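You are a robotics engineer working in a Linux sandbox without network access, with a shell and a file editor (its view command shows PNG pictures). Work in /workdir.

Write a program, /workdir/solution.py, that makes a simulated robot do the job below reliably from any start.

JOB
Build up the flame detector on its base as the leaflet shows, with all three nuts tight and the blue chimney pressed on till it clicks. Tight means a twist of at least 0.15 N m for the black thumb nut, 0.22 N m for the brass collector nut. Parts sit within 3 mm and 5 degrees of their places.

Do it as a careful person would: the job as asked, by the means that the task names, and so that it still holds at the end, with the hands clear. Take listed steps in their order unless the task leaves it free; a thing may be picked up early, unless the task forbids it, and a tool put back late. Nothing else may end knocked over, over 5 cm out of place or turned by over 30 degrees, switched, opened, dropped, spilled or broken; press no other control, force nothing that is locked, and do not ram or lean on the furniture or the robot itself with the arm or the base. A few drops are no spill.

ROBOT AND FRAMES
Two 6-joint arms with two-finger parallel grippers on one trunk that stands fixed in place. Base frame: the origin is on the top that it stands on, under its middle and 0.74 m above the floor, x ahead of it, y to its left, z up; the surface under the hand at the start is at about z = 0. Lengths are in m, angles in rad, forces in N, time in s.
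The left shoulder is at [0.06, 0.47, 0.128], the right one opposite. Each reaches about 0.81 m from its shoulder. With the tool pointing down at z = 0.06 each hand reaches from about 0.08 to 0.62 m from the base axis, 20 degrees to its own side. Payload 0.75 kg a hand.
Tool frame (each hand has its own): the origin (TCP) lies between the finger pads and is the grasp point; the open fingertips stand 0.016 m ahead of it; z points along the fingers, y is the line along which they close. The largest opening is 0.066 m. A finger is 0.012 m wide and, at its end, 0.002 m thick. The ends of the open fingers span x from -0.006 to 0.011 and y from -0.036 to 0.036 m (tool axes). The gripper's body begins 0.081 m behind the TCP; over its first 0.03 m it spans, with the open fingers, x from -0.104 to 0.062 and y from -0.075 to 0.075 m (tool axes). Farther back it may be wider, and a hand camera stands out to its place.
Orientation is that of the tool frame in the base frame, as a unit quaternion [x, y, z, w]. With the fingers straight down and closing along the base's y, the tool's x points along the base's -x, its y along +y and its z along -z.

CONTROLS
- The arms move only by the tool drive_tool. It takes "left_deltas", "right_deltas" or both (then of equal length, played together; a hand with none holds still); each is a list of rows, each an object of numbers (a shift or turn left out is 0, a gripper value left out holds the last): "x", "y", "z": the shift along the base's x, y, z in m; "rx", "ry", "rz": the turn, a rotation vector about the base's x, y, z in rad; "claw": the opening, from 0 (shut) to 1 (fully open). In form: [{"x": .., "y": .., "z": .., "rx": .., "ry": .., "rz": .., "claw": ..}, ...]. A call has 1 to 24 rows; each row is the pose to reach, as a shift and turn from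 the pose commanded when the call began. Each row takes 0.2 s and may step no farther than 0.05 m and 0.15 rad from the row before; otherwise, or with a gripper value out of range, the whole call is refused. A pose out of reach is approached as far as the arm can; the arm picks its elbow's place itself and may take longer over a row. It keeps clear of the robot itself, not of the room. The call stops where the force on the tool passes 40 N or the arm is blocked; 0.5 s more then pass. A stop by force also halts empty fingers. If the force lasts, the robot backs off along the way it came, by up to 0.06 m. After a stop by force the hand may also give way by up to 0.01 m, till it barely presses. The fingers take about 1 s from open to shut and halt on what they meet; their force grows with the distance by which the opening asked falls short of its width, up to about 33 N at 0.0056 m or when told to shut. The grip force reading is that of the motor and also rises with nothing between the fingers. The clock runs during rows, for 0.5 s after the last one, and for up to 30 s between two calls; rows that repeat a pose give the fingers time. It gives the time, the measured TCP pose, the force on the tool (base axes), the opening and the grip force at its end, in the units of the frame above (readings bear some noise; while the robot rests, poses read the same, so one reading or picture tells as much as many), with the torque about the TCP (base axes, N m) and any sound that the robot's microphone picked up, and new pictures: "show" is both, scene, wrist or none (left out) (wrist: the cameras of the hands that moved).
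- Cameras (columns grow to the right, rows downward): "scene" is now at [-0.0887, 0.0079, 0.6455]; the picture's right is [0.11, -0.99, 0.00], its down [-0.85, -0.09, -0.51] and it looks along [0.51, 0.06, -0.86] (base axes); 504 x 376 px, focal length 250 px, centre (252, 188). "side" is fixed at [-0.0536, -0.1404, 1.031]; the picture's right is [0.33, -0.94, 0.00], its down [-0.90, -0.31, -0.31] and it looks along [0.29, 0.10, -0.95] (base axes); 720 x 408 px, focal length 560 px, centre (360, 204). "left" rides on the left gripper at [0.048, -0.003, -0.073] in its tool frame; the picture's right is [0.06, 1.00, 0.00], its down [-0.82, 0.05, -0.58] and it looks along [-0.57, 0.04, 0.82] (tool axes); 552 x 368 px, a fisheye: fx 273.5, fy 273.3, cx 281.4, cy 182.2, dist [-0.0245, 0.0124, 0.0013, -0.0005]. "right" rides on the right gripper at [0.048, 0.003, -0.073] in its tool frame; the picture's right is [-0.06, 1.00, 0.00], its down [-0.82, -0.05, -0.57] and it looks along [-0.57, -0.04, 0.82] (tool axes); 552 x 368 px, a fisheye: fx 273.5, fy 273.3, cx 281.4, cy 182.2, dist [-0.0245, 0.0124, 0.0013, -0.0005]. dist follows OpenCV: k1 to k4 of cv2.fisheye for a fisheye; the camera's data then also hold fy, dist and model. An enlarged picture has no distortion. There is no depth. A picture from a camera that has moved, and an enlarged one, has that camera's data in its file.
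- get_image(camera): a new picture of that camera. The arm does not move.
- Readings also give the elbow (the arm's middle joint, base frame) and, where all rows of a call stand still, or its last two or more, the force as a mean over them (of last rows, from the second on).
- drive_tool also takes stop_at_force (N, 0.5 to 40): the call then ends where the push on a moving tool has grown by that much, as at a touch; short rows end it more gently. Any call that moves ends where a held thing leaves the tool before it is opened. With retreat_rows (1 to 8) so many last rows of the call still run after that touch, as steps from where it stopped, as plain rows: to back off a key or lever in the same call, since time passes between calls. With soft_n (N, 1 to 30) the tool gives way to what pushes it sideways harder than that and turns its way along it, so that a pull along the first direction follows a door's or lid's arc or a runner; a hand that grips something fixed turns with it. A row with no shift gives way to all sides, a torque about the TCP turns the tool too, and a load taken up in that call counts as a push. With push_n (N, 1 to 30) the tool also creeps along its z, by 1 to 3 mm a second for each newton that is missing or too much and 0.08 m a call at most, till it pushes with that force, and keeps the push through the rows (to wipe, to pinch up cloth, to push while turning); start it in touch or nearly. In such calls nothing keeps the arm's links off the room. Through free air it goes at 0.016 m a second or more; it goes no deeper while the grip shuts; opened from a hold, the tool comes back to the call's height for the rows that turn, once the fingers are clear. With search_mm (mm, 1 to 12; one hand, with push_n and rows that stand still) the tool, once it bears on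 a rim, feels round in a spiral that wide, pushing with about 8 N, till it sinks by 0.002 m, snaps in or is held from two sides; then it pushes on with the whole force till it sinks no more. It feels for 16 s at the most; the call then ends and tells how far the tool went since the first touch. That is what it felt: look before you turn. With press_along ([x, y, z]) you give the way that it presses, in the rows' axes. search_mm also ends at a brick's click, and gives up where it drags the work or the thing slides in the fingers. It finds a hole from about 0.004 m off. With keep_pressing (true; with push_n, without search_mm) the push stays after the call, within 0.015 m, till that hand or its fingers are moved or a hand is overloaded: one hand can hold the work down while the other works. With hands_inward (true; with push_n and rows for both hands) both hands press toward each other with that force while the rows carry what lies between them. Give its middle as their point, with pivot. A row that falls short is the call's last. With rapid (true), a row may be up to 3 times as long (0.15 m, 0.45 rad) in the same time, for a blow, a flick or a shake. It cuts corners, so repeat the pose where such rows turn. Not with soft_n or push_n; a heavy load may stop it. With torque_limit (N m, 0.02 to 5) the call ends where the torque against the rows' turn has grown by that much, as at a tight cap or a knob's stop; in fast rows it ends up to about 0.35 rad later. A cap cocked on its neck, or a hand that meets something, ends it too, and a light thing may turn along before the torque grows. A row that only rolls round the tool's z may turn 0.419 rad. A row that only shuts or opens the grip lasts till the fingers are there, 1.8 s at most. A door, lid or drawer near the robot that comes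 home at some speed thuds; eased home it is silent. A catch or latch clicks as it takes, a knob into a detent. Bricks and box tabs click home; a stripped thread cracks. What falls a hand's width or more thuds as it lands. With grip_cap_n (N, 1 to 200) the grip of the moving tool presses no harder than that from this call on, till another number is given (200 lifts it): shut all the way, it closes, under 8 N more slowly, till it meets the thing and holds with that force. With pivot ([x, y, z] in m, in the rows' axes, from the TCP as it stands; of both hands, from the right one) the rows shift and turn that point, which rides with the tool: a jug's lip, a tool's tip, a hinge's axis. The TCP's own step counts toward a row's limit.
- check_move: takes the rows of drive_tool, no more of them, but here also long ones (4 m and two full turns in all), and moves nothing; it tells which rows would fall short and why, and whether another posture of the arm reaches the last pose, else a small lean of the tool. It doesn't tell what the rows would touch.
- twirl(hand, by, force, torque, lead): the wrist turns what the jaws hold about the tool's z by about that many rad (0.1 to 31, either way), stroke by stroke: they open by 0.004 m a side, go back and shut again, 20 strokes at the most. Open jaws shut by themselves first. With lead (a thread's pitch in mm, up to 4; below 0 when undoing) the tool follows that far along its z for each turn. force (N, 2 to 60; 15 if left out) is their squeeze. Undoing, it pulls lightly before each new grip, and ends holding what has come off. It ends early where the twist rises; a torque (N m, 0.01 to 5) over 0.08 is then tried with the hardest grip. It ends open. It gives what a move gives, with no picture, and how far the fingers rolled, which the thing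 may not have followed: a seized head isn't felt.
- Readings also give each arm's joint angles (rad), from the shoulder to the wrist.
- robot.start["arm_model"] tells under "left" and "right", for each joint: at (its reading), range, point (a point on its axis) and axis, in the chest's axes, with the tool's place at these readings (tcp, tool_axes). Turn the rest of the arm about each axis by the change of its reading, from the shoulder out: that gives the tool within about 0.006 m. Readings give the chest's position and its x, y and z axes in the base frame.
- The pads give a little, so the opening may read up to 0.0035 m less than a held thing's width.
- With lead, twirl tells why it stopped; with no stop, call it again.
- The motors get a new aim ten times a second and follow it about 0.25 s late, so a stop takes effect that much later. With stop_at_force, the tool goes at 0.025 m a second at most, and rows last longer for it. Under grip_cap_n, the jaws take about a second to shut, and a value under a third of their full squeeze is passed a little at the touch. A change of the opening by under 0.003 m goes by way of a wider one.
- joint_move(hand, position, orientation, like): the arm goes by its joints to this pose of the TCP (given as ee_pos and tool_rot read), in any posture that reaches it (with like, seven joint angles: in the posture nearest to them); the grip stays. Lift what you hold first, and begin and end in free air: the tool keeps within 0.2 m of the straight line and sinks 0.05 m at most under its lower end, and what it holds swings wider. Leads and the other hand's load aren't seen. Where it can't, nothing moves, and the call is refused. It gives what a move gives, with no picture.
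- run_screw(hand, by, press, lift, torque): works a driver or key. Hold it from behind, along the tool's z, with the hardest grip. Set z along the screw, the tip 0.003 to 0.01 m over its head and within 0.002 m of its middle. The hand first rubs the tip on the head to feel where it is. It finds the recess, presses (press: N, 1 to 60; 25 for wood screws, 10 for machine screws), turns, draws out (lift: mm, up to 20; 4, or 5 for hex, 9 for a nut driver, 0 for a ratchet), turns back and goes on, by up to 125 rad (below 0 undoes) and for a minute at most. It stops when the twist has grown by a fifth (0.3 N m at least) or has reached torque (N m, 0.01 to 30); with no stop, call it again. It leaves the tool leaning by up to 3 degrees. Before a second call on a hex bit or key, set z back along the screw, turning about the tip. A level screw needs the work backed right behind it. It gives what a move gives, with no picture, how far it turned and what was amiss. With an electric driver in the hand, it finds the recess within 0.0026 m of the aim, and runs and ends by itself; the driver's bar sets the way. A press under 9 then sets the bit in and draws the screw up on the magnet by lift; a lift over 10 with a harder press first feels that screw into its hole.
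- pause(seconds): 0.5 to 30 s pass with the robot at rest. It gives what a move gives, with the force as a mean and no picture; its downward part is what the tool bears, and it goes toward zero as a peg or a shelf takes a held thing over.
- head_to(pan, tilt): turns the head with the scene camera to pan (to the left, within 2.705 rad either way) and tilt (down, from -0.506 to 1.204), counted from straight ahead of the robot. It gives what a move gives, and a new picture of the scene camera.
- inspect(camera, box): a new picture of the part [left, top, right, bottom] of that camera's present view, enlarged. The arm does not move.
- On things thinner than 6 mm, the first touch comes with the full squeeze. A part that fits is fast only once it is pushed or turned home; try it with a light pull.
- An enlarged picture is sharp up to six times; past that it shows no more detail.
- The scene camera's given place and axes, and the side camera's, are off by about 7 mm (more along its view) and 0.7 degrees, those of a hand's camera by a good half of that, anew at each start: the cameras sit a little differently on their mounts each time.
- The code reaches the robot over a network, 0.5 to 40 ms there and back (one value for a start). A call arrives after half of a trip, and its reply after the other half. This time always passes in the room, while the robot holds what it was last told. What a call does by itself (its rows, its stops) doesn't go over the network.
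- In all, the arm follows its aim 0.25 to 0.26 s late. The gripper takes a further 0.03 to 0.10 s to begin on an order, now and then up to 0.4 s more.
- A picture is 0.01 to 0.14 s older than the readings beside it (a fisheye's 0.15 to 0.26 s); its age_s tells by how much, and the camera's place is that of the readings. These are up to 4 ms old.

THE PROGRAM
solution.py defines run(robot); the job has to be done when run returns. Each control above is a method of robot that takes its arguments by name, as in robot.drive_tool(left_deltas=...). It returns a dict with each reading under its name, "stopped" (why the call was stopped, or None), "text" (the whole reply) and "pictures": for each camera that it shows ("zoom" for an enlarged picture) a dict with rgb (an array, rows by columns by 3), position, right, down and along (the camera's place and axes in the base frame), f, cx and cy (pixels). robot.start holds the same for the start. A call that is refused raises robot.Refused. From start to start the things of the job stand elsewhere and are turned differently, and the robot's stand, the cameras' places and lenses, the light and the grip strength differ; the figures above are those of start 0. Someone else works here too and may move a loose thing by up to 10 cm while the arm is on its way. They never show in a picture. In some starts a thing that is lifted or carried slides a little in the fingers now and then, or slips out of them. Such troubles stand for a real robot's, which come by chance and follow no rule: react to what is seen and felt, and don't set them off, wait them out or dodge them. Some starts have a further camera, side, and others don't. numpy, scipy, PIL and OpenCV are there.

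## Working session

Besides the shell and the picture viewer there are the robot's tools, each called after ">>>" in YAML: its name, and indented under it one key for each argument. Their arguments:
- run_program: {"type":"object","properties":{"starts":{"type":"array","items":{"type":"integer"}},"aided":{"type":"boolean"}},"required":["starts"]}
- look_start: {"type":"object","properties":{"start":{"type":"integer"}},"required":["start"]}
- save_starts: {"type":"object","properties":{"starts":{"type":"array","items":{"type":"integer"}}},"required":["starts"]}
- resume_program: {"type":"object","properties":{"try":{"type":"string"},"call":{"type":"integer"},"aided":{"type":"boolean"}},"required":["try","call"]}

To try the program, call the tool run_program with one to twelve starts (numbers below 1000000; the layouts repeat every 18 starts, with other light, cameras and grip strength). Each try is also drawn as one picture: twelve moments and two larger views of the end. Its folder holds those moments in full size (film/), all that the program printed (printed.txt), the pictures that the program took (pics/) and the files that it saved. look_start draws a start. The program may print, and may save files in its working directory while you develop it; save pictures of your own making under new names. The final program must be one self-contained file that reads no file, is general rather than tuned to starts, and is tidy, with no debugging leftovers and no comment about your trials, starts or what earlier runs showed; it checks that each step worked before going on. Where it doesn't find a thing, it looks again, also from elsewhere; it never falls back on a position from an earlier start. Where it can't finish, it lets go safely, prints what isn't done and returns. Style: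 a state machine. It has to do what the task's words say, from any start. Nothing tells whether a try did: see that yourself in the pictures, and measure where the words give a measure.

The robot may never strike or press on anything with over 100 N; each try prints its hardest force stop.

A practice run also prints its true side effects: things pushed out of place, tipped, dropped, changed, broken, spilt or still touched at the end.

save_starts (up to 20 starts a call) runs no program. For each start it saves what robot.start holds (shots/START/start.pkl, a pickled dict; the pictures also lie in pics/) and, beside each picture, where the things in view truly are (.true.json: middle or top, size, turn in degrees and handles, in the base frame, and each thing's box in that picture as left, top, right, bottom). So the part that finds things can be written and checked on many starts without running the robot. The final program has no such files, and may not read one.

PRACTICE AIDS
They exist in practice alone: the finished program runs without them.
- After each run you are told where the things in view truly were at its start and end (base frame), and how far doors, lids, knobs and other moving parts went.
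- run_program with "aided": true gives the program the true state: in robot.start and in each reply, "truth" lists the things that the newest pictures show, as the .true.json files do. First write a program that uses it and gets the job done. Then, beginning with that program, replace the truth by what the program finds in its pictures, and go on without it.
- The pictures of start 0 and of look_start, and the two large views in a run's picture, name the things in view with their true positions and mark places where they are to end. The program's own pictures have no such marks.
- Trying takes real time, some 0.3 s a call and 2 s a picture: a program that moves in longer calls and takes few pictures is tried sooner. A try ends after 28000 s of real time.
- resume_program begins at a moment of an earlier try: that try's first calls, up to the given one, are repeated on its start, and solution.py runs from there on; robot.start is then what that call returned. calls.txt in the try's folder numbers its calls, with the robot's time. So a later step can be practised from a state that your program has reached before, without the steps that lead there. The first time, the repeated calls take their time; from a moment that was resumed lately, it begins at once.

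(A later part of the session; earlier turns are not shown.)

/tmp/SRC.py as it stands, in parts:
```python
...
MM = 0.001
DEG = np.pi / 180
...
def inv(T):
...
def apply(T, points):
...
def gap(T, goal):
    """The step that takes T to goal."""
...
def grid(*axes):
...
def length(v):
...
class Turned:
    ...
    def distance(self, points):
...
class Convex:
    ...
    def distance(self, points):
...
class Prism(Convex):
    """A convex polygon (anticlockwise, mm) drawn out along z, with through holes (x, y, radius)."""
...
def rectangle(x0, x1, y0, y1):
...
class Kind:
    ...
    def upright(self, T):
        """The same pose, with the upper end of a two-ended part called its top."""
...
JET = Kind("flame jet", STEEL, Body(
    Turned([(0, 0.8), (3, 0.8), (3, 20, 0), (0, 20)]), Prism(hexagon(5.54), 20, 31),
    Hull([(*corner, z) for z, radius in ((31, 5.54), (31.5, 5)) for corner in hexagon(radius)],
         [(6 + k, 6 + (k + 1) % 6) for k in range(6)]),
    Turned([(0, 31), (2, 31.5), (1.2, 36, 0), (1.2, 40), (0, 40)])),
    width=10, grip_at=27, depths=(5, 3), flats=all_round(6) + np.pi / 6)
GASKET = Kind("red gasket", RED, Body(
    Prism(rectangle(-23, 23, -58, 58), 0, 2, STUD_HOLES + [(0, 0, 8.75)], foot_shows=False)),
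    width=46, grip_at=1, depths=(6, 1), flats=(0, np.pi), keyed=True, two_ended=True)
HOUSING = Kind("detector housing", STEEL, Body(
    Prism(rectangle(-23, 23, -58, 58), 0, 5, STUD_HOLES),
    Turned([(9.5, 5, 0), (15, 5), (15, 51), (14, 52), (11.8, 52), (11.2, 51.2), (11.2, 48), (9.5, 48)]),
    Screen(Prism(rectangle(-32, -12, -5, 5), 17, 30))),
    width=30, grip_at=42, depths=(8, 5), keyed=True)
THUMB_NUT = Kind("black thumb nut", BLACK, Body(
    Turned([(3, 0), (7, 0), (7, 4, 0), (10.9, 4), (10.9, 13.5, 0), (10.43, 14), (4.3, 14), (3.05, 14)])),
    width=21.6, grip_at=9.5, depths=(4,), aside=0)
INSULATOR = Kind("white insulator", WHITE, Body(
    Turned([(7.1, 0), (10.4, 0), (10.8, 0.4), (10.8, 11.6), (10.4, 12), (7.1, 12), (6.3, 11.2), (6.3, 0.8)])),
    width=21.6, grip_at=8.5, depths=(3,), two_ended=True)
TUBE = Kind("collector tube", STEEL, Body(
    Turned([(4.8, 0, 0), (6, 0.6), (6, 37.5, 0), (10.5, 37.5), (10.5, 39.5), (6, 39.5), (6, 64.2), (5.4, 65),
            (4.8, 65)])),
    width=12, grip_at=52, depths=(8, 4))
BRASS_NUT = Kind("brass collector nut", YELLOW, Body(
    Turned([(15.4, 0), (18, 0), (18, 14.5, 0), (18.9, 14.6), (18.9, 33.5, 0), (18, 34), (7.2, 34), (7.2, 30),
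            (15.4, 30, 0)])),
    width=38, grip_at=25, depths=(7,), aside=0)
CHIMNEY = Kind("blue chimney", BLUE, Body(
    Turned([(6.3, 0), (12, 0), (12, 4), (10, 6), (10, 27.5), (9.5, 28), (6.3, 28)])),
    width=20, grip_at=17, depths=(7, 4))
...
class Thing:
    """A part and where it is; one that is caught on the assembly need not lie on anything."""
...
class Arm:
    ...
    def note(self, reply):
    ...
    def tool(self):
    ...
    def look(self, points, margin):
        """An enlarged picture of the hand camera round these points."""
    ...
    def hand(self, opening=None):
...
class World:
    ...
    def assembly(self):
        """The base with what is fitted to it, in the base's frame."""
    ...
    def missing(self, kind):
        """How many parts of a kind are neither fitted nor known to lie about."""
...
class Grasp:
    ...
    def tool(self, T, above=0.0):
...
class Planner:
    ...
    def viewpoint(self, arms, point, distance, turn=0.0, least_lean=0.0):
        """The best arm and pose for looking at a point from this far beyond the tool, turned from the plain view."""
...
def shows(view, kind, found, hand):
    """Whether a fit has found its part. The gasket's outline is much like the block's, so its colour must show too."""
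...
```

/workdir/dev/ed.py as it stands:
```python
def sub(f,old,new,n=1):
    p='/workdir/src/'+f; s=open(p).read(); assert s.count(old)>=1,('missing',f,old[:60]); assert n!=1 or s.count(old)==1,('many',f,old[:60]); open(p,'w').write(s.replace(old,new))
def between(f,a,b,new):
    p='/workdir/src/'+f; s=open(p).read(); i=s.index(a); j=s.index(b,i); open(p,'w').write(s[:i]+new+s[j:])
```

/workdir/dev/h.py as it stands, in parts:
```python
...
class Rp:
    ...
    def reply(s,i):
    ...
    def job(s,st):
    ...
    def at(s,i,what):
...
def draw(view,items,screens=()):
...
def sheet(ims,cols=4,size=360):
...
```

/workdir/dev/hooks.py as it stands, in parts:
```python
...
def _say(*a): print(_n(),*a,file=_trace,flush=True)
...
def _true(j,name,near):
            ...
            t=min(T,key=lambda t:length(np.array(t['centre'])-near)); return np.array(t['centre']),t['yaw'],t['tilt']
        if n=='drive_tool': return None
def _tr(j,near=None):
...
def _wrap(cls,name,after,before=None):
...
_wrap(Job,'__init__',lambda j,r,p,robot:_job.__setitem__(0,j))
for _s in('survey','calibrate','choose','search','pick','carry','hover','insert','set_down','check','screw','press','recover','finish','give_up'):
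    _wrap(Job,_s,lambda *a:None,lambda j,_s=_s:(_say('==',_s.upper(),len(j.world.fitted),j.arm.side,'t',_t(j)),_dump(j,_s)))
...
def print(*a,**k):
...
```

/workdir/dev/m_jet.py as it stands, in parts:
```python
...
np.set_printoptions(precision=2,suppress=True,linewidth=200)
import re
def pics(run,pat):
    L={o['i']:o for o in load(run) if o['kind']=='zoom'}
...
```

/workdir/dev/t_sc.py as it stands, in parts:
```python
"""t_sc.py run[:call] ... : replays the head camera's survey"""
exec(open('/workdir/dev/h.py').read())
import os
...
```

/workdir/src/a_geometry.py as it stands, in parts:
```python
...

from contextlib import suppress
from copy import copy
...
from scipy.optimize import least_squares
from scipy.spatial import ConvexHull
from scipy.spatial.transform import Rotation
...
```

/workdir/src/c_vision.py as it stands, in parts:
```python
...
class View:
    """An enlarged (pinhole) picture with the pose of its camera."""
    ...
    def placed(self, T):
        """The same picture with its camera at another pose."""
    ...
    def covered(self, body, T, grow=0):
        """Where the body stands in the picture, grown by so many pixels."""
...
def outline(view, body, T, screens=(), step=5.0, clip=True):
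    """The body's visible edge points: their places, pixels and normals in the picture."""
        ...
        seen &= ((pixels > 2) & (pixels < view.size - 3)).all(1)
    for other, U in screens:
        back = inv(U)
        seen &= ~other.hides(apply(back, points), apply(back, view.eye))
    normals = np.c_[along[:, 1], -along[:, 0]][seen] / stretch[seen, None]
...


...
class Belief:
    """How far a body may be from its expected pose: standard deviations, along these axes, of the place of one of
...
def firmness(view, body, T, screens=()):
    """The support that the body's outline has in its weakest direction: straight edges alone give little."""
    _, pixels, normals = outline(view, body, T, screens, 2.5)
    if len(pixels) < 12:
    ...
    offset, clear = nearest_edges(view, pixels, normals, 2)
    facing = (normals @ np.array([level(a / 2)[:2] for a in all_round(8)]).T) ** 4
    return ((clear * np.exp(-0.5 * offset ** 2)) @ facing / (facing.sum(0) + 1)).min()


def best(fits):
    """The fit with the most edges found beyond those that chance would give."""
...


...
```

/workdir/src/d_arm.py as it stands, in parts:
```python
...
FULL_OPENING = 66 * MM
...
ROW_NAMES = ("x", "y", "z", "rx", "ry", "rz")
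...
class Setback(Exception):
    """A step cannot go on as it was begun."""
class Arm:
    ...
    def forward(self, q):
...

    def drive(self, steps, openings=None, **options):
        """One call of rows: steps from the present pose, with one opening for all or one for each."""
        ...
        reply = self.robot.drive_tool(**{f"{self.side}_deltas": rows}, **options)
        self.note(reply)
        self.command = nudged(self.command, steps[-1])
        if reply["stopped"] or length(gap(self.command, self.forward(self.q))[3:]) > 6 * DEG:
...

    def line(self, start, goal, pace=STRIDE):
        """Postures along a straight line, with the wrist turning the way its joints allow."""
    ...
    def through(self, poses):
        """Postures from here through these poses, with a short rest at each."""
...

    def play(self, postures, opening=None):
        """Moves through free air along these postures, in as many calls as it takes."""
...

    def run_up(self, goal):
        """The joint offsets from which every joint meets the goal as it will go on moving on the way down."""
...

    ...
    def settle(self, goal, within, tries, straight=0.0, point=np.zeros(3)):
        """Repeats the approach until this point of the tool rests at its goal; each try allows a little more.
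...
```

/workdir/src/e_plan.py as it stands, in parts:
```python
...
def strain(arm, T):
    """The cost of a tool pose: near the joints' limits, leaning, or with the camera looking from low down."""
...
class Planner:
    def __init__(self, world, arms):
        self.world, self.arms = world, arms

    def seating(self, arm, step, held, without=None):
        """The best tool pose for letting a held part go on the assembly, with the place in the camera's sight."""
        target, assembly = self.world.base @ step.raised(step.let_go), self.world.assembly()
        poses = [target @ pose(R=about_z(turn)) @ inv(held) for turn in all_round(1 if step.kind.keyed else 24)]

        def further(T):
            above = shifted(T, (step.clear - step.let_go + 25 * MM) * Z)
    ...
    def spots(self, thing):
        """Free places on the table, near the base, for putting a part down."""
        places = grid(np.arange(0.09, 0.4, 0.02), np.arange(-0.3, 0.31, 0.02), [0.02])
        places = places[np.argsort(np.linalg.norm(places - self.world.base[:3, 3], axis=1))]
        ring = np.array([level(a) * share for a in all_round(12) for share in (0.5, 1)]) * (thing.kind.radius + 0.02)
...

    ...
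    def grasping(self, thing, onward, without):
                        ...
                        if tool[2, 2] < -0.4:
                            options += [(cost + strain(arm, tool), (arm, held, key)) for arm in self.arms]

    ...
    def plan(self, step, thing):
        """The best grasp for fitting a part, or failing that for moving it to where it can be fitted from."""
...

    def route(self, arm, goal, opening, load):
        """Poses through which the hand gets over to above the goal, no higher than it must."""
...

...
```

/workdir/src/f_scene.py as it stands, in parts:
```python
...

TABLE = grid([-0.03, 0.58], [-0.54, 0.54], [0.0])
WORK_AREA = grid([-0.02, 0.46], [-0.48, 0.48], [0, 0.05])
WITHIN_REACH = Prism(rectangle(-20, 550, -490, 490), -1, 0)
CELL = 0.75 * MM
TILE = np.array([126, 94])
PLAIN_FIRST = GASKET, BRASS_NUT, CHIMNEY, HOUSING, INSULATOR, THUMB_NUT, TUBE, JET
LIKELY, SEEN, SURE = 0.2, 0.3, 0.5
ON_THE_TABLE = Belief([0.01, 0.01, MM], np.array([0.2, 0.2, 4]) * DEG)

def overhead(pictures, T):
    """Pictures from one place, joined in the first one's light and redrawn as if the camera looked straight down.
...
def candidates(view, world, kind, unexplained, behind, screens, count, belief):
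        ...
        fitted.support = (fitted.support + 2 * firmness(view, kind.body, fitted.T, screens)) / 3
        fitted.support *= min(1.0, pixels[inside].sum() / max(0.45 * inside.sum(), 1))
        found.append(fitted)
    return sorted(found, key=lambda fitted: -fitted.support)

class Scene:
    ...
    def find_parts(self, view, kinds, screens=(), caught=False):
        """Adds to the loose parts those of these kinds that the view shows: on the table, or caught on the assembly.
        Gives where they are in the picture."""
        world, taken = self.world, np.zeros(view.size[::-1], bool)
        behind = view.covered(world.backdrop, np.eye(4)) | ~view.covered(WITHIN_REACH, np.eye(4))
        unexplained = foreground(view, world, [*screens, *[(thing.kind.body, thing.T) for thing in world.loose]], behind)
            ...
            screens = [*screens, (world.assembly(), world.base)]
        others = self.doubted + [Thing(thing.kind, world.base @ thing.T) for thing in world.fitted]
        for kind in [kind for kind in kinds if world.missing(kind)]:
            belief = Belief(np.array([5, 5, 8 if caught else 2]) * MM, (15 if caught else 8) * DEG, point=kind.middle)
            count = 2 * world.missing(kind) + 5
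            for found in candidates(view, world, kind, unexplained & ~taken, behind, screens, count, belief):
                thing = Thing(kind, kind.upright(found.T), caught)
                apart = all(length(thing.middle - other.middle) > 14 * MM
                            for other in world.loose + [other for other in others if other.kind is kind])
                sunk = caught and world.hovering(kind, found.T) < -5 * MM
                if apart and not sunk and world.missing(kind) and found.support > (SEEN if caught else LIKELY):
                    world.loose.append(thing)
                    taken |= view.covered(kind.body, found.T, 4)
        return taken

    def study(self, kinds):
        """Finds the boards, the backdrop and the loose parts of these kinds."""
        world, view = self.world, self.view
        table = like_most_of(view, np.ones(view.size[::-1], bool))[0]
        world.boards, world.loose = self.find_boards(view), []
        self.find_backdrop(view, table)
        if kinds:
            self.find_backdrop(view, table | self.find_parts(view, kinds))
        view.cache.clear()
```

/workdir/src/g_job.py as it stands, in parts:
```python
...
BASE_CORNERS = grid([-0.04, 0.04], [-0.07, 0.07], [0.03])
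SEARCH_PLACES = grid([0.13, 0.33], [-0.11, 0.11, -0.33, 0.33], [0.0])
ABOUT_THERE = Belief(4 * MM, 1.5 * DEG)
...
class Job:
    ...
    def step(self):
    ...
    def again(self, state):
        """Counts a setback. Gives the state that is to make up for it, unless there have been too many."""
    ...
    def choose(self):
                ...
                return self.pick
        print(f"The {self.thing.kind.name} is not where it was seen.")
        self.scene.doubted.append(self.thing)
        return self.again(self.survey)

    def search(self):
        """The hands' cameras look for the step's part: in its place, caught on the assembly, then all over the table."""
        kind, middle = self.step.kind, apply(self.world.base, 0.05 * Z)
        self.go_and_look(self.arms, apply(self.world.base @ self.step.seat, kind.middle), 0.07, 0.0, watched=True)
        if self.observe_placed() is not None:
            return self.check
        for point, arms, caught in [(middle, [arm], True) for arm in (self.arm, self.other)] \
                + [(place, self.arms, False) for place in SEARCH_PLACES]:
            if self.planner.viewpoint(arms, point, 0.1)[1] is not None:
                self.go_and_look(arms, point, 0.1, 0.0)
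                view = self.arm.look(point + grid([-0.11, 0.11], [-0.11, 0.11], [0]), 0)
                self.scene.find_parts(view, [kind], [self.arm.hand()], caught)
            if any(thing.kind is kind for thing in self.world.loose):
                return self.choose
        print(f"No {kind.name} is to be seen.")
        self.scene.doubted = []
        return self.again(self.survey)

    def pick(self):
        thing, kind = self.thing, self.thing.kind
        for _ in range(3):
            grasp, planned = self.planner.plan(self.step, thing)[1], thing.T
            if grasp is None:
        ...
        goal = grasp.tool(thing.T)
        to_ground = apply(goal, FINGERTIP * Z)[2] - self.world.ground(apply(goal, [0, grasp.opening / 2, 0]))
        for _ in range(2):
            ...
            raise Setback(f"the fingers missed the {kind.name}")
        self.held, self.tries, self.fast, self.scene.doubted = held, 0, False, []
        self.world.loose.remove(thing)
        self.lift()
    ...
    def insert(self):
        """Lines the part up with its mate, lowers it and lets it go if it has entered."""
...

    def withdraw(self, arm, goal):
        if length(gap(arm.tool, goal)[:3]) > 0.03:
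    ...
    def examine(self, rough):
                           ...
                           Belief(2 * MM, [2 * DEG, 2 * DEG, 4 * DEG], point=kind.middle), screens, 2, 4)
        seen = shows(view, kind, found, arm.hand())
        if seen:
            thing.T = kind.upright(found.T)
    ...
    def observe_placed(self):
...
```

```bash
cd /workdir && cp -r src /tmp/src_014 && python3 - <<'E'
import sys; sys.path.insert(0,'dev')
from ed import *
# (a) wider area
sub('f_scene.py','''TABLE = grid([-0.03, 0.58], [-0.54, 0.54], [0.0])
WORK_AREA = grid([-0.02, 0.46], [-0.48, 0.48], [0, 0.05])
WITHIN_REACH = Prism(rectangle(-20, 550, -490, 490), -1, 0)''','''TABLE = grid([-0.12, 0.58], [-0.54, 0.54], [0.0])
WORK_AREA = grid([-0.09, 0.46], [-0.48, 0.48], [0, 0.05])
WITHIN_REACH = Prism(rectangle(-110, 550, -490, 490), -1, 0)''')
sub('g_job.py','SEARCH_PLACES = grid([0.13, 0.33], [-0.11, 0.11, -0.33, 0.33], [0.0])',
 'SEARCH_PLACES = np.vstack([grid([0.13, 0.33], [-0.11, 0.11, -0.31, 0.31], [0]), grid([-0.02], [-0.2, 0.2], [0])])')
# (c) share in sight
sub('c_vision.py','''def best(fits):''','''def in_sight(view, body, T, screens):
    """1 if most of the body's outline is in the view and not screened; less where only a little of it is."""
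    whole = len(outline(view, body, T, clip=False)[0])
    return min(1.0, len(outline(view, body, T, screens)[0]) / (0.6 * whole + 1))


def best(fits):''')
sub('f_scene.py','''        fitted.support *= min(1.0, pixels[inside].sum() / max(0.45 * inside.sum(), 1))
''','''        fitted.support *= min(1.0, pixels[inside].sum() / max(0.45 * inside.sum(), 1))
        fitted.support *= in_sight(view, kind.body, fitted.T, screens)
''')
between('f_scene.py','''        others = self.doubted + [''','''    def study(''','''        others = self.doubted + [Thing(thing.kind, world.base @ thing.T) for thing in world.fitted]

        def accept(kind, found):
            thing, inside = Thing(kind, kind.upright(found.T), caught), view.covered(kind.body, found.T, 4)
            apart = all(length(thing.middle - other.middle) > 14 * MM
                        for other in world.loose + [other for other in others if other.kind is kind])
            sunk = world.assembly().distance(apply(inv(world.base), thing.points)).min() < -6 * MM
            if world.missing(kind) and apart and not sunk and taken[inside].sum() < 0.5 * inside.sum():
                world.loose.append(thing)
                taken[inside] = True
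        for kind in [kind for kind in kinds if world.missing(kind)]:
            belief = Belief(np.array([5, 5, 8 if caught else 2]) * MM, (15 if caught else 8) * DEG, point=kind.middle)
            count = 2 * world.missing(kind) + 6
            for found in candidates(view, world, kind, unexplained & ~taken, behind, screens, count, belief):
                if found.support > (SURE if kind in LOOK_ALIKE else least):
                    accept(kind, found)
                elif found.support > least:
                    unsure.append((kind, found))
        for kind, found in sorted(unsure, key=lambda pair: -pair[1].support):
            accept(kind, found)
        return taken

''')
sub('f_scene.py','''        Gives where they are in the picture."""
        world, taken = self.world, np.zeros(view.size[::-1], bool)
''','''        The small parts look alike, so unsure fits of them must vie for their places. Gives the pixels taken."""
        world, taken, unsure, least = self.world, np.zeros(view.size[::-1], bool), [], SEEN if caught else LIKELY
''')
sub('f_scene.py','''PLAIN_FIRST = GASKET, BRASS_NUT, CHIMNEY, HOUSING, INSULATOR, THUMB_NUT, TUBE, JET
''','''LOOK_ALIKE = INSULATOR, THUMB_NUT, TUBE, JET
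PLAIN_FIRST = GASKET, BRASS_NUT, CHIMNEY, HOUSING, *LOOK_ALIKE
''')
E
cat > dev/t_srch.py <<'E'
"""t_srch.py run ... : replays the hand cameras' search views"""
exec(open('/workdir/dev/h.py').read())
import os,re
_c=candidates; cand=[]
def candidates(view,world,kind,un,bh,*a):
    r=_c(view,world,kind,un,bh,*a); cand.extend(r); return r
ims=[]
for run in sys.argv[1:]:
    R=Rp(run)
    for f in sorted(glob.glob(f'/workdir/runs/{run}/*_scene.jpg')):
        i=int(os.path.basename(f)[:4]); n,k,r=R.LOG[i]
        if n!='inspect' or k['camera']=='scene' or R.at(i,'')['what'] not in('search','observe_placed'): continue
        j=R.job(R.at(i,'search')); arm=[a for a in j.arms if a.side==k['camera']][0]
        arm.note([l[2] for l in R.LOG[:i] if l[0]=='drive_tool'][-1]); v=View(R.reply(i)['pictures']['zoom'],arm.tool@arm.mount); cand.clear(); kind=j.step.kind
        j.scene.find_parts(v,[kind],[arm.hand()],True)
        got=[t for t in j.world.loose if t.kind is kind]
        print(run,i,kind.name,['%.2f'%c.support for c in cand[:3]],'GOT' if got else '',flush=True)
        if got: ims.append(draw(v,[(kind.body,got[0].T)],[arm.hand()]))
if ims: sheet(ims[:12])
E
python3 dev/t_srch.py 014_start25 014_start27 014_start32
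```

```text
014_start27 478 white insulator ['0.17', '0.12', '0.11'] 
014_start27 536 white insulator ['0.44', '0.16', '0.15'] GOT
014_start27 653 white insulator ['0.15', '0.15', '0.15'] 
014_start27 685 white insulator ['0.45', '0.17', '0.16'] GOT
014_start27 717 white insulator ['0.44', '0.16', '0.16'] GOT
014_start32 255 flame jet ['0.32', '0.22', '0.21'] GOT
014_start32 311 flame jet ['0.31', '0.27', '0.24'] GOT
014_start32 338 flame jet ['0.32', '0.25', '0.23'] GOT
014_start32 384 flame jet ['0.32', '0.23', '0.23'] GOT
```

```bash
cd /workdir && sed -i "s/R.at(i,'')\['what'\]/[s for s in R.states if s['i']<i][-1]['what']/" dev/t_srch.py && python3 dev/t_srch.py 014_start25 014_start27 014_start32 | awk '{printf "%s %s %s %s | ", substr($1,10), $2, $5, $8}'
```

```text
25 446 ['0.40',  | 25 475 ['0.39', GOT | 25 504 ['0.42', GOT | 25 538 ['0.44', GOT | 25 595 ['0.41', GOT | 25 632 ['0.37',  | 25 669 ['0.38', GOT | 25 698 ['0.36',  | 25 738 ['0.33',  | 27 478 ['0.17',  | 27 481 ['0.40', GOT | 27 508 ['0.43', GOT | 27 536 ['0.44', GOT | 27 539 ['0.51', GOT | 27 567 ['0.44', GOT | 27 595 ['0.36', GOT | 27 653 ['0.15',  | 27 656 ['0.42', GOT | 27 685 ['0.45', GOT | 27 688 ['0.41', GOT | 27 717 ['0.44', GOT | 27 720 ['0.42', GOT | 27 766 ['0.50', GOT | 27 794 ['0.42', GOT | 27 823 ['0.35', GOT | 27 851 ['0.42', GOT | 32 39 ['0.32', GOT | 32 68 ['0.33', GOT | 32 95 ['0.33', GOT | 32 120 ['0.32', GOT | 32 150 ['0.32', GOT | 32 177 ['0.33', GOT | 32 204 ['0.33', GOT | 32 230 ['0.32', GOT | 32 255 ['0.32', GOT | 32 258 ['0.33', GOT | 32 282 ['0.35', GOT | 32 311 ['0.31', GOT | 32 314 ['0.32', GOT | 32 338 ['0.32', GOT | 32 341 ['0.32', GOT | 32 384 ['0.32', GOT | 32 387 ['0.22',  | 
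```

View /tmp/m.png

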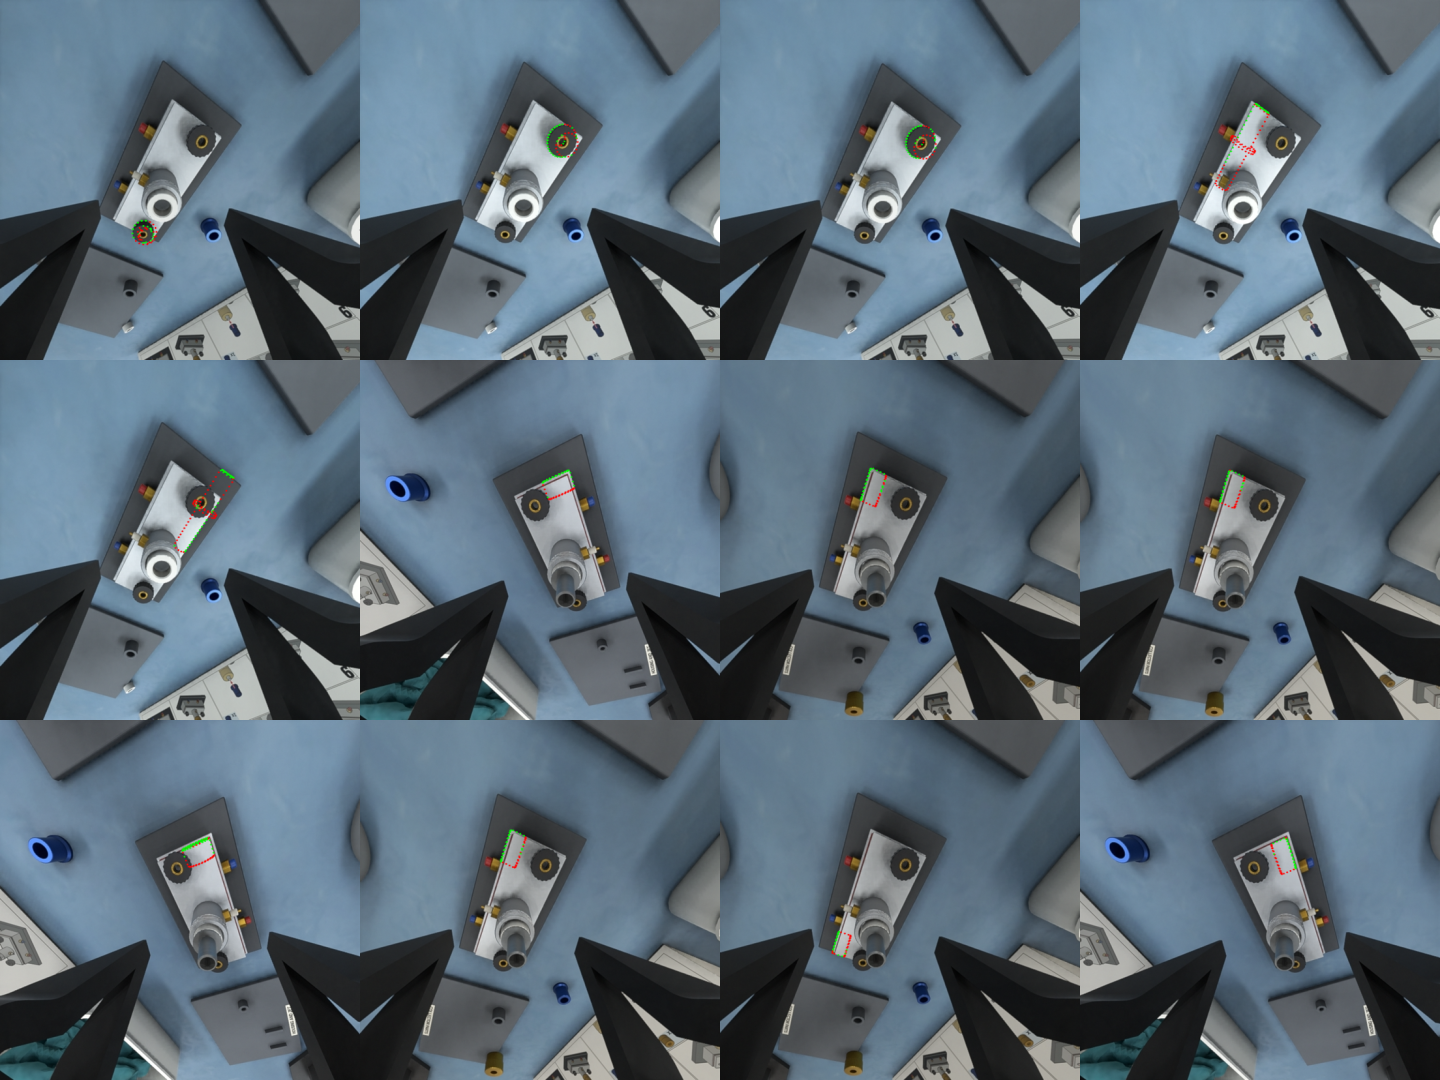

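```bash
cd /workdir && python3 - <<'E'
import sys; sys.path.insert(0,'dev')
from ed import *
sub('c_vision.py','''    """The support that the body's outline has in its weakest direction: straight edges alone give little."""
''','''    """The support that the body's outline has in its weakest direction: straight edges alone give little, and the
    screens' own edges none."""
''')
sub('c_vision.py','''    facing = (normals @''','''    for other, U in screens:
        clear *= KDTree(outline(view, other, U, step=2.5)[1]).query(pixels)[0] > 4
    facing = (normals @''')
sub('a_geometry.py','from scipy.spatial import ConvexHull','from scipy.spatial import ConvexHull, KDTree')
sub('a_geometry.py','from contextlib import suppress','import re\nfrom contextlib import suppress')
between('g_job.py','''    def search(self):''','''    def pick(self):''','''    def search(self):
        """The hands' cameras look for the step's part: in its place, all over the table, and caught on the assembly."""
        kind, world = self.step.kind, self.world
        self.go_and_look(self.arms, apply(world.base @ self.step.seat, kind.middle), 0.07, 0.0, watched=True)
        if self.observe_placed() is not None:
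            return self.check
        middle = apply(world.base, 0.05 * Z)
        looks = [(place, self.arms, False) for place in SEARCH_PLACES] + [(middle, [arm], True) for arm in self.arms]
        for point, arms, caught in looks:
            if self.planner.viewpoint(arms, point, 0.1)[1] is not None:
                self.go_and_look(arms, point, 0.1, 0.0)
                view, hand = self.arm.look(point + grid([-0.11, 0.11], [-0.11, 0.11], [0]), 0), self.arm.hand()
                if caught:
                    view = view.placed(world.base @ inv(self.find_assembly(view, [hand], [world.base], [0]).T) @ view.T)
                self.scene.find_parts(view, [kind], [hand], caught)
            if any(thing.kind is kind for thing in world.loose):
                return self.choose
        print(f"No {kind.name} is to be seen.")
        self.scene.doubted = []
        return self.again(self.survey)

''')
E
sed -i "s/; cand.clear(); kind=j.step.kind/; cand.clear(); kind=j.step.kind; v=v.placed(j.world.base@inv(j.find_assembly(v,[arm.hand()],[j.world.base],[0]).T)@v.T)/" dev/t_srch.py;  python3 dev/t_srch.py 014_start25 014_start27 014_start32 | awk '{printf "%s %s %s %s | ", substr($1,10), $2, $5, $8}'
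```

```text
25 446 ['0.18',  | 25 475 ['0.17',  | 25 504 ['0.17',  | 25 538 ['0.17',  | 25 595 ['0.17',  | 25 632 ['0.17',  | 25 669 ['0.18',  | 25 698 ['0.16',  | 25 738 ['0.17',  | 27 478 ['0.20',  | 27 481 ['0.23',  | 27 508 ['0.20',  | 27 536 ['0.17',  | 27 539 ['0.21',  | 27 567 ['0.20',  | 27 595 ['0.22',  | 27 653 ['0.23',  | 27 656 ['0.20',  | 27 685 ['0.18',  | 27 688 ['0.29',  | 27 717 ['0.17',  | 27 720 ['0.21',  | 27 766 ['0.26',  | 27 794 ['0.24',  | 27 823 ['0.25',  | 27 851 ['0.25',  | 32 39 ['0.18',  | 32 68 ['0.19',  | 32 95 ['0.19',  | 32 120 ['0.20',  | 32 150 ['0.20',  | 32 177 ['0.19',  | 32 204 ['0.19',  | 32 230 ['0.18',  | 32 255 ['0.18',  | 32 258 ['0.18',  | 32 282 ['0.20',  | 32 311 ['0.21',  | 32 314 ['0.21',  | 32 338 ['0.14',  | 32 341 ['0.20',  | 32 384 ['0.19',  | 32 387 ['0.16',  | 
```

```bash
cd /workdir && python3 - <<'E'
import sys; sys.path.insert(0,'dev')
from ed import *
between('d_arm.py','''    def drive(self''','''        self.note(reply)
        self.command = nudged''','''    def deltas(self, steps, openings=None):
        """The rows of a call: steps from the present pose, with one opening for all or one for each."""
        rows = [dict(zip(ROW_NAMES, map(float, step))) for step in steps]
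        if openings is not None:
            claws = np.broadcast_to(np.clip(np.array(openings) / FULL_OPENING, 0, 1), len(rows))
            rows = [dict(row, claw=float(claw)) for row, claw in zip(rows, claws)]
        return {f"{self.side}_deltas": rows}

    def drive(self, steps, openings=None, **options):
        reply = self.robot.drive_tool(**self.deltas(steps, openings), **options)
''')
between('d_arm.py','''    def play(self''','''    def run_up(''','''    def steps(self, postures):
        return [gap(self.forward(self.q), self.forward(q - self.offsets)) for q in postures]

    def may_pass(self, poses):
        """Whether the robot, which keeps clear of its own body, would let the hand go through these poses."""
        postures = self.through(poses)
        postures = [postures[k] for k in np.linspace(0, len(postures) - 1, 24).astype(int)]
        return "robot's body" not in self.robot.check_move(**self.deltas(self.steps(postures)))["text"]

    def play(self, postures, opening=None):
        """Moves through free air along these postures, in as many calls as it takes. A call ends at a posture that is
        out of reach; a few such are left out."""
        misses = 0
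        while postures and misses < 4:
            count = len(postures) % 22 or 22
            batch = self.line(self.tool, self.forward(postures[0]), 45 * MM) + postures[1:count]
            reply = self.drive(self.steps(batch[:24]), opening)
            if reply["stopped"]:
                raise Setback(f"the {self.side} arm was stopped on its way")
            short = re.search(r"out of reach\\D*(\\d+)", reply["text"])
            postures = batch[int(short[1]) + 1 if short else 24:] + postures[count:]
            misses += bool(short)

''')
sub('e_plan.py','''        self.world, self.arms = world, arms

''','''        self.world, self.arms = world, arms
        self.failures = []      # (arm, tool pose, cost) of grasps that have failed

    def mistrust(self, arm, T):
        return sum(cost for other, U, cost in self.failures
                   if other is arm and length((T - U)[:3, 3]) < 15 * MM and np.trace(T[:3, :3].T @ U[:3, :3]) > 2.8)

''')
sub('e_plan.py','''options += [(cost + strain(arm, tool), (arm, held, key)) for arm in self.arms]''',
'''options += [(cost + strain(arm, tool) + self.mistrust(arm, tool), (arm, held, key))
                                        for arm in self.arms]''')
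sub('e_plan.py','''        places = places[np.argsort(''','''        places = places[np.hypot(places[:, 0], places[:, 1]) > 0.15]
        places = places[np.argsort(''')
sub('e_plan.py','np.arange(-0.3, 0.31, 0.02)','np.arange(-0.28, 0.29, 0.02)')
between('g_job.py','''    def pick(self):''','''        to_ground =''','''    def pick(self):
        thing, kind = self.thing, self.thing.kind
        grasp = self.reach_for(thing)
        if grasp is None:
            return self.doubt()
        arm, goal = grasp.arm, grasp.tool(thing.T)
        self.planner.failures.append((arm, goal, 3))
        arm.settle(grasp.tool(thing.T, grasp.rise), 0.9 * MM, 4)
''')
sub('g_job.py','''        self.held, self.tries, self.fast, self.scene.doubted = held, 0, False, []
''','''        self.held, self.tries, self.fast = held, 0, False
        self.scene.doubted, self.planner.failures = [], []
''')
sub('g_job.py','''        print(f"The {self.thing.kind.name} is not where it was seen.")
        self.scene.doubted.append(self.thing)
        return self.again(self.survey)
''','''        return self.doubt

    def doubt(self):
        print(f"The {self.thing.kind.name} is not where it was seen.")
        self.scene.doubted.append(self.thing)
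        return self.again(self.survey)
''')
sub('g_job.py','return self.doubt()','return self.doubt')
sub('g_job.py','''    def withdraw(self''','''    def allowed_grasp(self, thing):
        """The best grasp that does not bring the hand too near the robot's own body."""
        for _ in range(12):
            grasp = self.planner.plan(self.step, thing)[1]
            if grasp is None:
                break
            arm, above = grasp.arm, grasp.tool(thing.T, grasp.rise)
            self.employ(arm, thing.middle, watched=False)
            if arm.may_pass([*self.planner.route(arm, above, grasp.opening), above, grasp.tool(thing.T, -2 * MM)]):
                return grasp
            self.planner.failures.append((arm, grasp.tool(thing.T), np.inf))
        raise Setback(f"no hand can get at the {thing.kind.name}")

    def reach_for(self, thing):
        """Brings an open hand over the part and has it look again. Gives the grasp, if the part lies as planned."""
        for _ in range(3):
            grasp, planned = self.allowed_grasp(thing), thing.T
            self.go(grasp.arm, grasp.tool(thing.T, grasp.rise + 10 * MM), grasp.opening)
            if self.examine(rough=False):
                if length(gap(planned, thing.T)[:3]) < 11 * MM and length(gap(planned, thing.T)[3:]) < 12 * DEG:
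                    return grasp
            elif not self.examine(rough=True):
                return None

    def withdraw(self''')
sub('e_plan.py','def route(self, arm, goal, opening, load):','def route(self, arm, goal, opening, load=np.zeros((0, 3))):')
sub('g_job.py','''        seen = shows(view, kind, found, arm.hand())
''','''        found.support *= in_sight(view, kind.body, found.T, screens) if rough else 1
        seen = shows(view, kind, found, arm.hand())
''')
E
sed -i "s/for _s in('survey','calibrate','choose',/for _s in('survey','calibrate','choose','doubt',/" dev/hooks.py
cat >> dev/hooks.py <<'E'
_wrap(Arm,'may_pass',lambda a,r,t0,poses:r or _say('  GUARD',a.robot.log[-1][2]['text'][:150],'wall %.1f'%(_time.time()-t0)),lambda *a:_time.time())
E
grep -n "def pick" -A32 src/g_job.py; cat dev/t_plan.py | head -30; cat runs/015_start16/printed.txt | cut -c1-300 | tail -3
```

```text
137:    def pick(self):
138-        thing, kind = self.thing, self.thing.kind
139-        grasp = self.reach_for(thing)
140-        if grasp is None:
141-            return self.doubt
142-        arm, goal = grasp.arm, grasp.tool(thing.T)
143-        self.planner.failures.append((arm, goal, 3))
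144-        arm.settle(grasp.tool(thing.T, grasp.rise), 0.9 * MM, 4)
145-        to_ground = apply(goal, FINGERTIP * Z)[2] - self.world.ground(apply(goal, [0, grasp.opening / 2, 0]))
146-        for _ in range(2):
147-            to_go = gap(arm.tool, goal)[:3] @ -grasp.up
148-            if to_go > 2 * MM:
149-                arm.push(-grasp.up * (to_go + (4 * MM if to_ground < 2 * MM else 0)), 7)
150-        if gap(arm.tool, goal)[:3] @ -grasp.up > 4 * MM:
151-            raise Setback(f"the fingers met something on their way to the {kind.name}")
152-        held = squeezed(kind, inv(arm.tool) @ thing.T)
153-        arm.grip(0)
154-        if not self.holding():
155-            raise Setback(f"the fingers missed the {kind.name}")
156-        self.held, self.tries, self.fast = held, 0, False
157-        self.scene.doubted, self.planner.failures = [], []
158-        self.world.loose.remove(thing)
159-        self.lift()
160-        return self.carry
161-
162-    def carry(self):
163-        """Sees how the part sits in the fingers."""
164-        arm, kind = self.arm, self.thing.kind
165-        T = arm.tool @ self.held
166-        found = self.find_held(arm.look(apply(T, kind.points), 7 * MM), T)
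167-        if found.support > SEEN:
168-            self.held = inv(arm.tool) @ found.T
169-        return self.hover
exec(open('/workdir/dev/lib.py').read())
for n in map(int,sys.argv[1:]):
    r=Fake(n); arms=[Arm(r,s) for s in('left','right')]; w=world_of(truth_of(n),arms,np.random.default_rng(n)); P=Planner(w,arms)
    print('layout',n,'base',w.base[:2,3]/MM,len(w.loose))
    for step in STEPS:
        plans=[(*P.plan(step,t),t) for t in w.loose if t.kind is step.kind]
        if not plans: print('   ',step.kind.name,'not in truth'); w.fitted.append(Thing(step.kind,step.seat)); continue
        c,g,t=min(plans,key=lambda p:p[0])
        s='%-9s %s tilt %3.0f cost %.1f'%(step.kind.name[-9:],(t.middle/MM).round().astype(int),angle(t.T[:3,2],Z)/DEG,c)
        if g:
            sc,T=P.seating(g.arm,step,g.held,t)
            s+=' %s lean %.0f toollean %.0f z %.0f seat %.1f'%(g.arm.side[0],angle(g.held[:3,2],-Z)/DEG,angle(g.tool(t.T)[:3,2],-Z)/DEG,apply(g.held,t.kind.waist)[2]/MM,sc)
        w.loose.remove(t)
        if c>3 or step.kind is GASKET or abs(angle(t.T[:3,2],Z))>0.2: print('   ',s)
        w.fitted.append(Thing(step.kind,step.seat))
{'stopped': None, 'text': 'every row is in reach', 'every row is in reach': '', 'pictures': {}}
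{'stopped': None, 'text': 'right hand would fall short: row 1, 2, 3 (row 1: joint 6 at its end (1 is at the shoulder); short by 0.108 m and 1.1 rad; no clear posture reaches the last pose from here)', 'right hand would fall short': 'row 1, 2, 3 (row 1: joint 6 at its end (1 is at the shoulder); shor
```

```bash
cd /workdir && python3 - <<'E'
import sys; sys.path.insert(0,'dev')
from ed import *
sub('g_job.py','''        return self.doubt

    def doubt(self):
        print(f"The {self.thing.kind.name} is not where it was seen.")
        self.scene.doubted.append(self.thing)
        return self.again(self.survey)
''','''        raise self.doubt()
''')
sub('g_job.py','''        if grasp is None:
            return self.doubt
''','')
sub('g_job.py','''has it look again. Gives the grasp, if the part lies as planned."""''','''has it look again, until the part lies as planned. Gives the grasp."""''')
sub('g_job.py','''            elif not self.examine(rough=True):
                return None
''','''            elif not self.examine(rough=True):
                break
        raise self.doubt()

    def doubt(self):
        """The setback of a part that is not where it was seen; the next survey will pass over that place."""
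        self.scene.doubted.append(self.thing)
        return Setback(f"the {self.thing.kind.name} is not where it was seen")
''')
E
sed -i "s/'choose','doubt',/'choose',/" dev/hooks.py
(python3 dev/t_sc.py 014_start25 014_start25:264 014_start25:285 014_start32 014_start27 014_start27:391 014_start20 014_start23 014_start28 014_start29 > /tmp/a.txt 2>&1 &
python3 dev/t_sc.py 014_start34 013_start0 013_start1 013_start3 013_start4 013_start6 013_start7 013_start12 013_start13 > /tmp/b.txt 2>&1; wait); cat /tmp/a.txt /tmp/b.txt
```

```text
014 25  gas 85/21 nut 60/37 chi 62/00 hou 47/19 ins 56,55/15 nut-FALSE 59,27/30 tub-FALSE /35 jet 52/25 cpu 21
014 25:264  gas /00 nut 60/37 chi 65/00 hou /00 ins 57,57/14 nut-FALSE 27/30 tub-FALSE /35 jet /00 cpu 11
014 25:285  gas /00 nut 56/38 chi 65/00 hou /00 ins 57,57/15 nut-FALSE 27/26 tub-FALSE 15/36 jet /00 cpu 13
014 32  gas 87/19 nut 61/00 chi 52/00 hou 56/20 ins 65,65/00 nut 75,68/38 tub 59/09 jet-MISS /09 cpu 24
014 27  gas 90/13 nut 63/34 chi 71/00 hou 71/14 ins 75,75/03 nut 78,78/30 tub 65/40 jet 59/08 cpu 21
014 27:391  gas /00 nut 63/34 chi 71/00 hou /00 ins 72,71/06 nut /00 tub 66/44 jet /00 cpu 10
014 20  gas 86/18 nut 69/35 chi 60/00 hou 53/21 ins 72,72/06 nut 78,78/27 tub 62/09 jet 69/10 cpu 22
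014 23  gas 88/17 nut 61/02 chi 71/00 hou 69/21 ins 69,69/02 nut 77,77/30 tub 62/07 jet 53/18 cpu 22
014 28  gas 86/00 nut 64/00 chi 62/00 hou 63/20 ins 76,72/06 nut 76,55/25 tub-MISS /08 jet 63/22 cpu 21
014 29  gas 76/13 nut 57/41 chi 71/00 hou 53/19 ins 68,68/09 nut 76,76/36 tub 56/10 jet 64/15 cpu 24
014 34  gas 87/14 nut 74/00 chi 70/00 hou 59/20 ins 69,69/03 nut 71,71/26 tub 56/11 jet 57/08 cpu 22
013 0  gas 91/18 nut 59/26 chi 73/00 hou 52/25 ins 75,75/06 nut 80,74/26 tub 50/09 jet 66/12 cpu 23
013 1  gas 88/13 nut 63/30 chi 67/00 hou 31/23 ins 71,71/00 nut 75,64/27 tub 62/32 jet-MISS /14 cpu 23
013 3  gas 89/24 nut 59/00 chi 76/00 hou 73/13 ins 74,74/24 nut 74,74/26 tub 53/15 jet 59/08 cpu 23
013 4  gas 83/19 nut 59/42 chi 66/00 hou 60/19 ins 68,68/07 nut 62,50/25 tub 53/08 jet 64/11 cpu 21
013 6  gas 84/19 nut 55/15 chi 52/06 hou 44/20 ins 64,64/00 nut 67,66/29 tub 53/25 jet-MISS /08 cpu 21
013 7  gas 87/13 nut 58/37 chi 64/00 hou 51/21 ins 64,64/15 nut 67,66/24 tub 25/09 jet 62/22 cpu 23
013 12  gas 83/13 nut 59/27 chi 70/00 hou 59/22 ins 65,65/00 nut 76,67/20 tub 52/07 jet-MISS /11 cpu 23
013 13  gas 77/22 nut 57/15 chi 64/00 hou 58/19 ins 65,65/00 nut 61,60/27 tub 49/10 jet-MISS /26 cpu 21
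```

```bash
cd /workdir && UN=7 python3 dev/t_sc.py 013_start1 013_start12 014_start25 014_start32
```

```text
013 1  gas 88/13 nut 63/30 chi 67/00 hou 31/23 ins 71,71/00 nut 75,64/27 tub 62/32 jet-MISS /14 cpu 17
013 12  gas 83/13 nut 59/27 chi 70/00 hou 59/22 ins 65,65/00 nut 76,67/20 tub 52/07 jet-MISS /11 cpu 16
014 25  gas 85/21 nut 60/37 chi 62/00 hou 47/19 ins 56,55/15 nut-FALSE 59,27/30 tub-FALSE /35 jet 52/25 cpu 17
014 32  gas 87/19 nut 61/00 chi 52/00 hou 56/20 ins 65,65/00 nut 75,68/38 tub 59/09 jet-MISS /09 cpu 16
```

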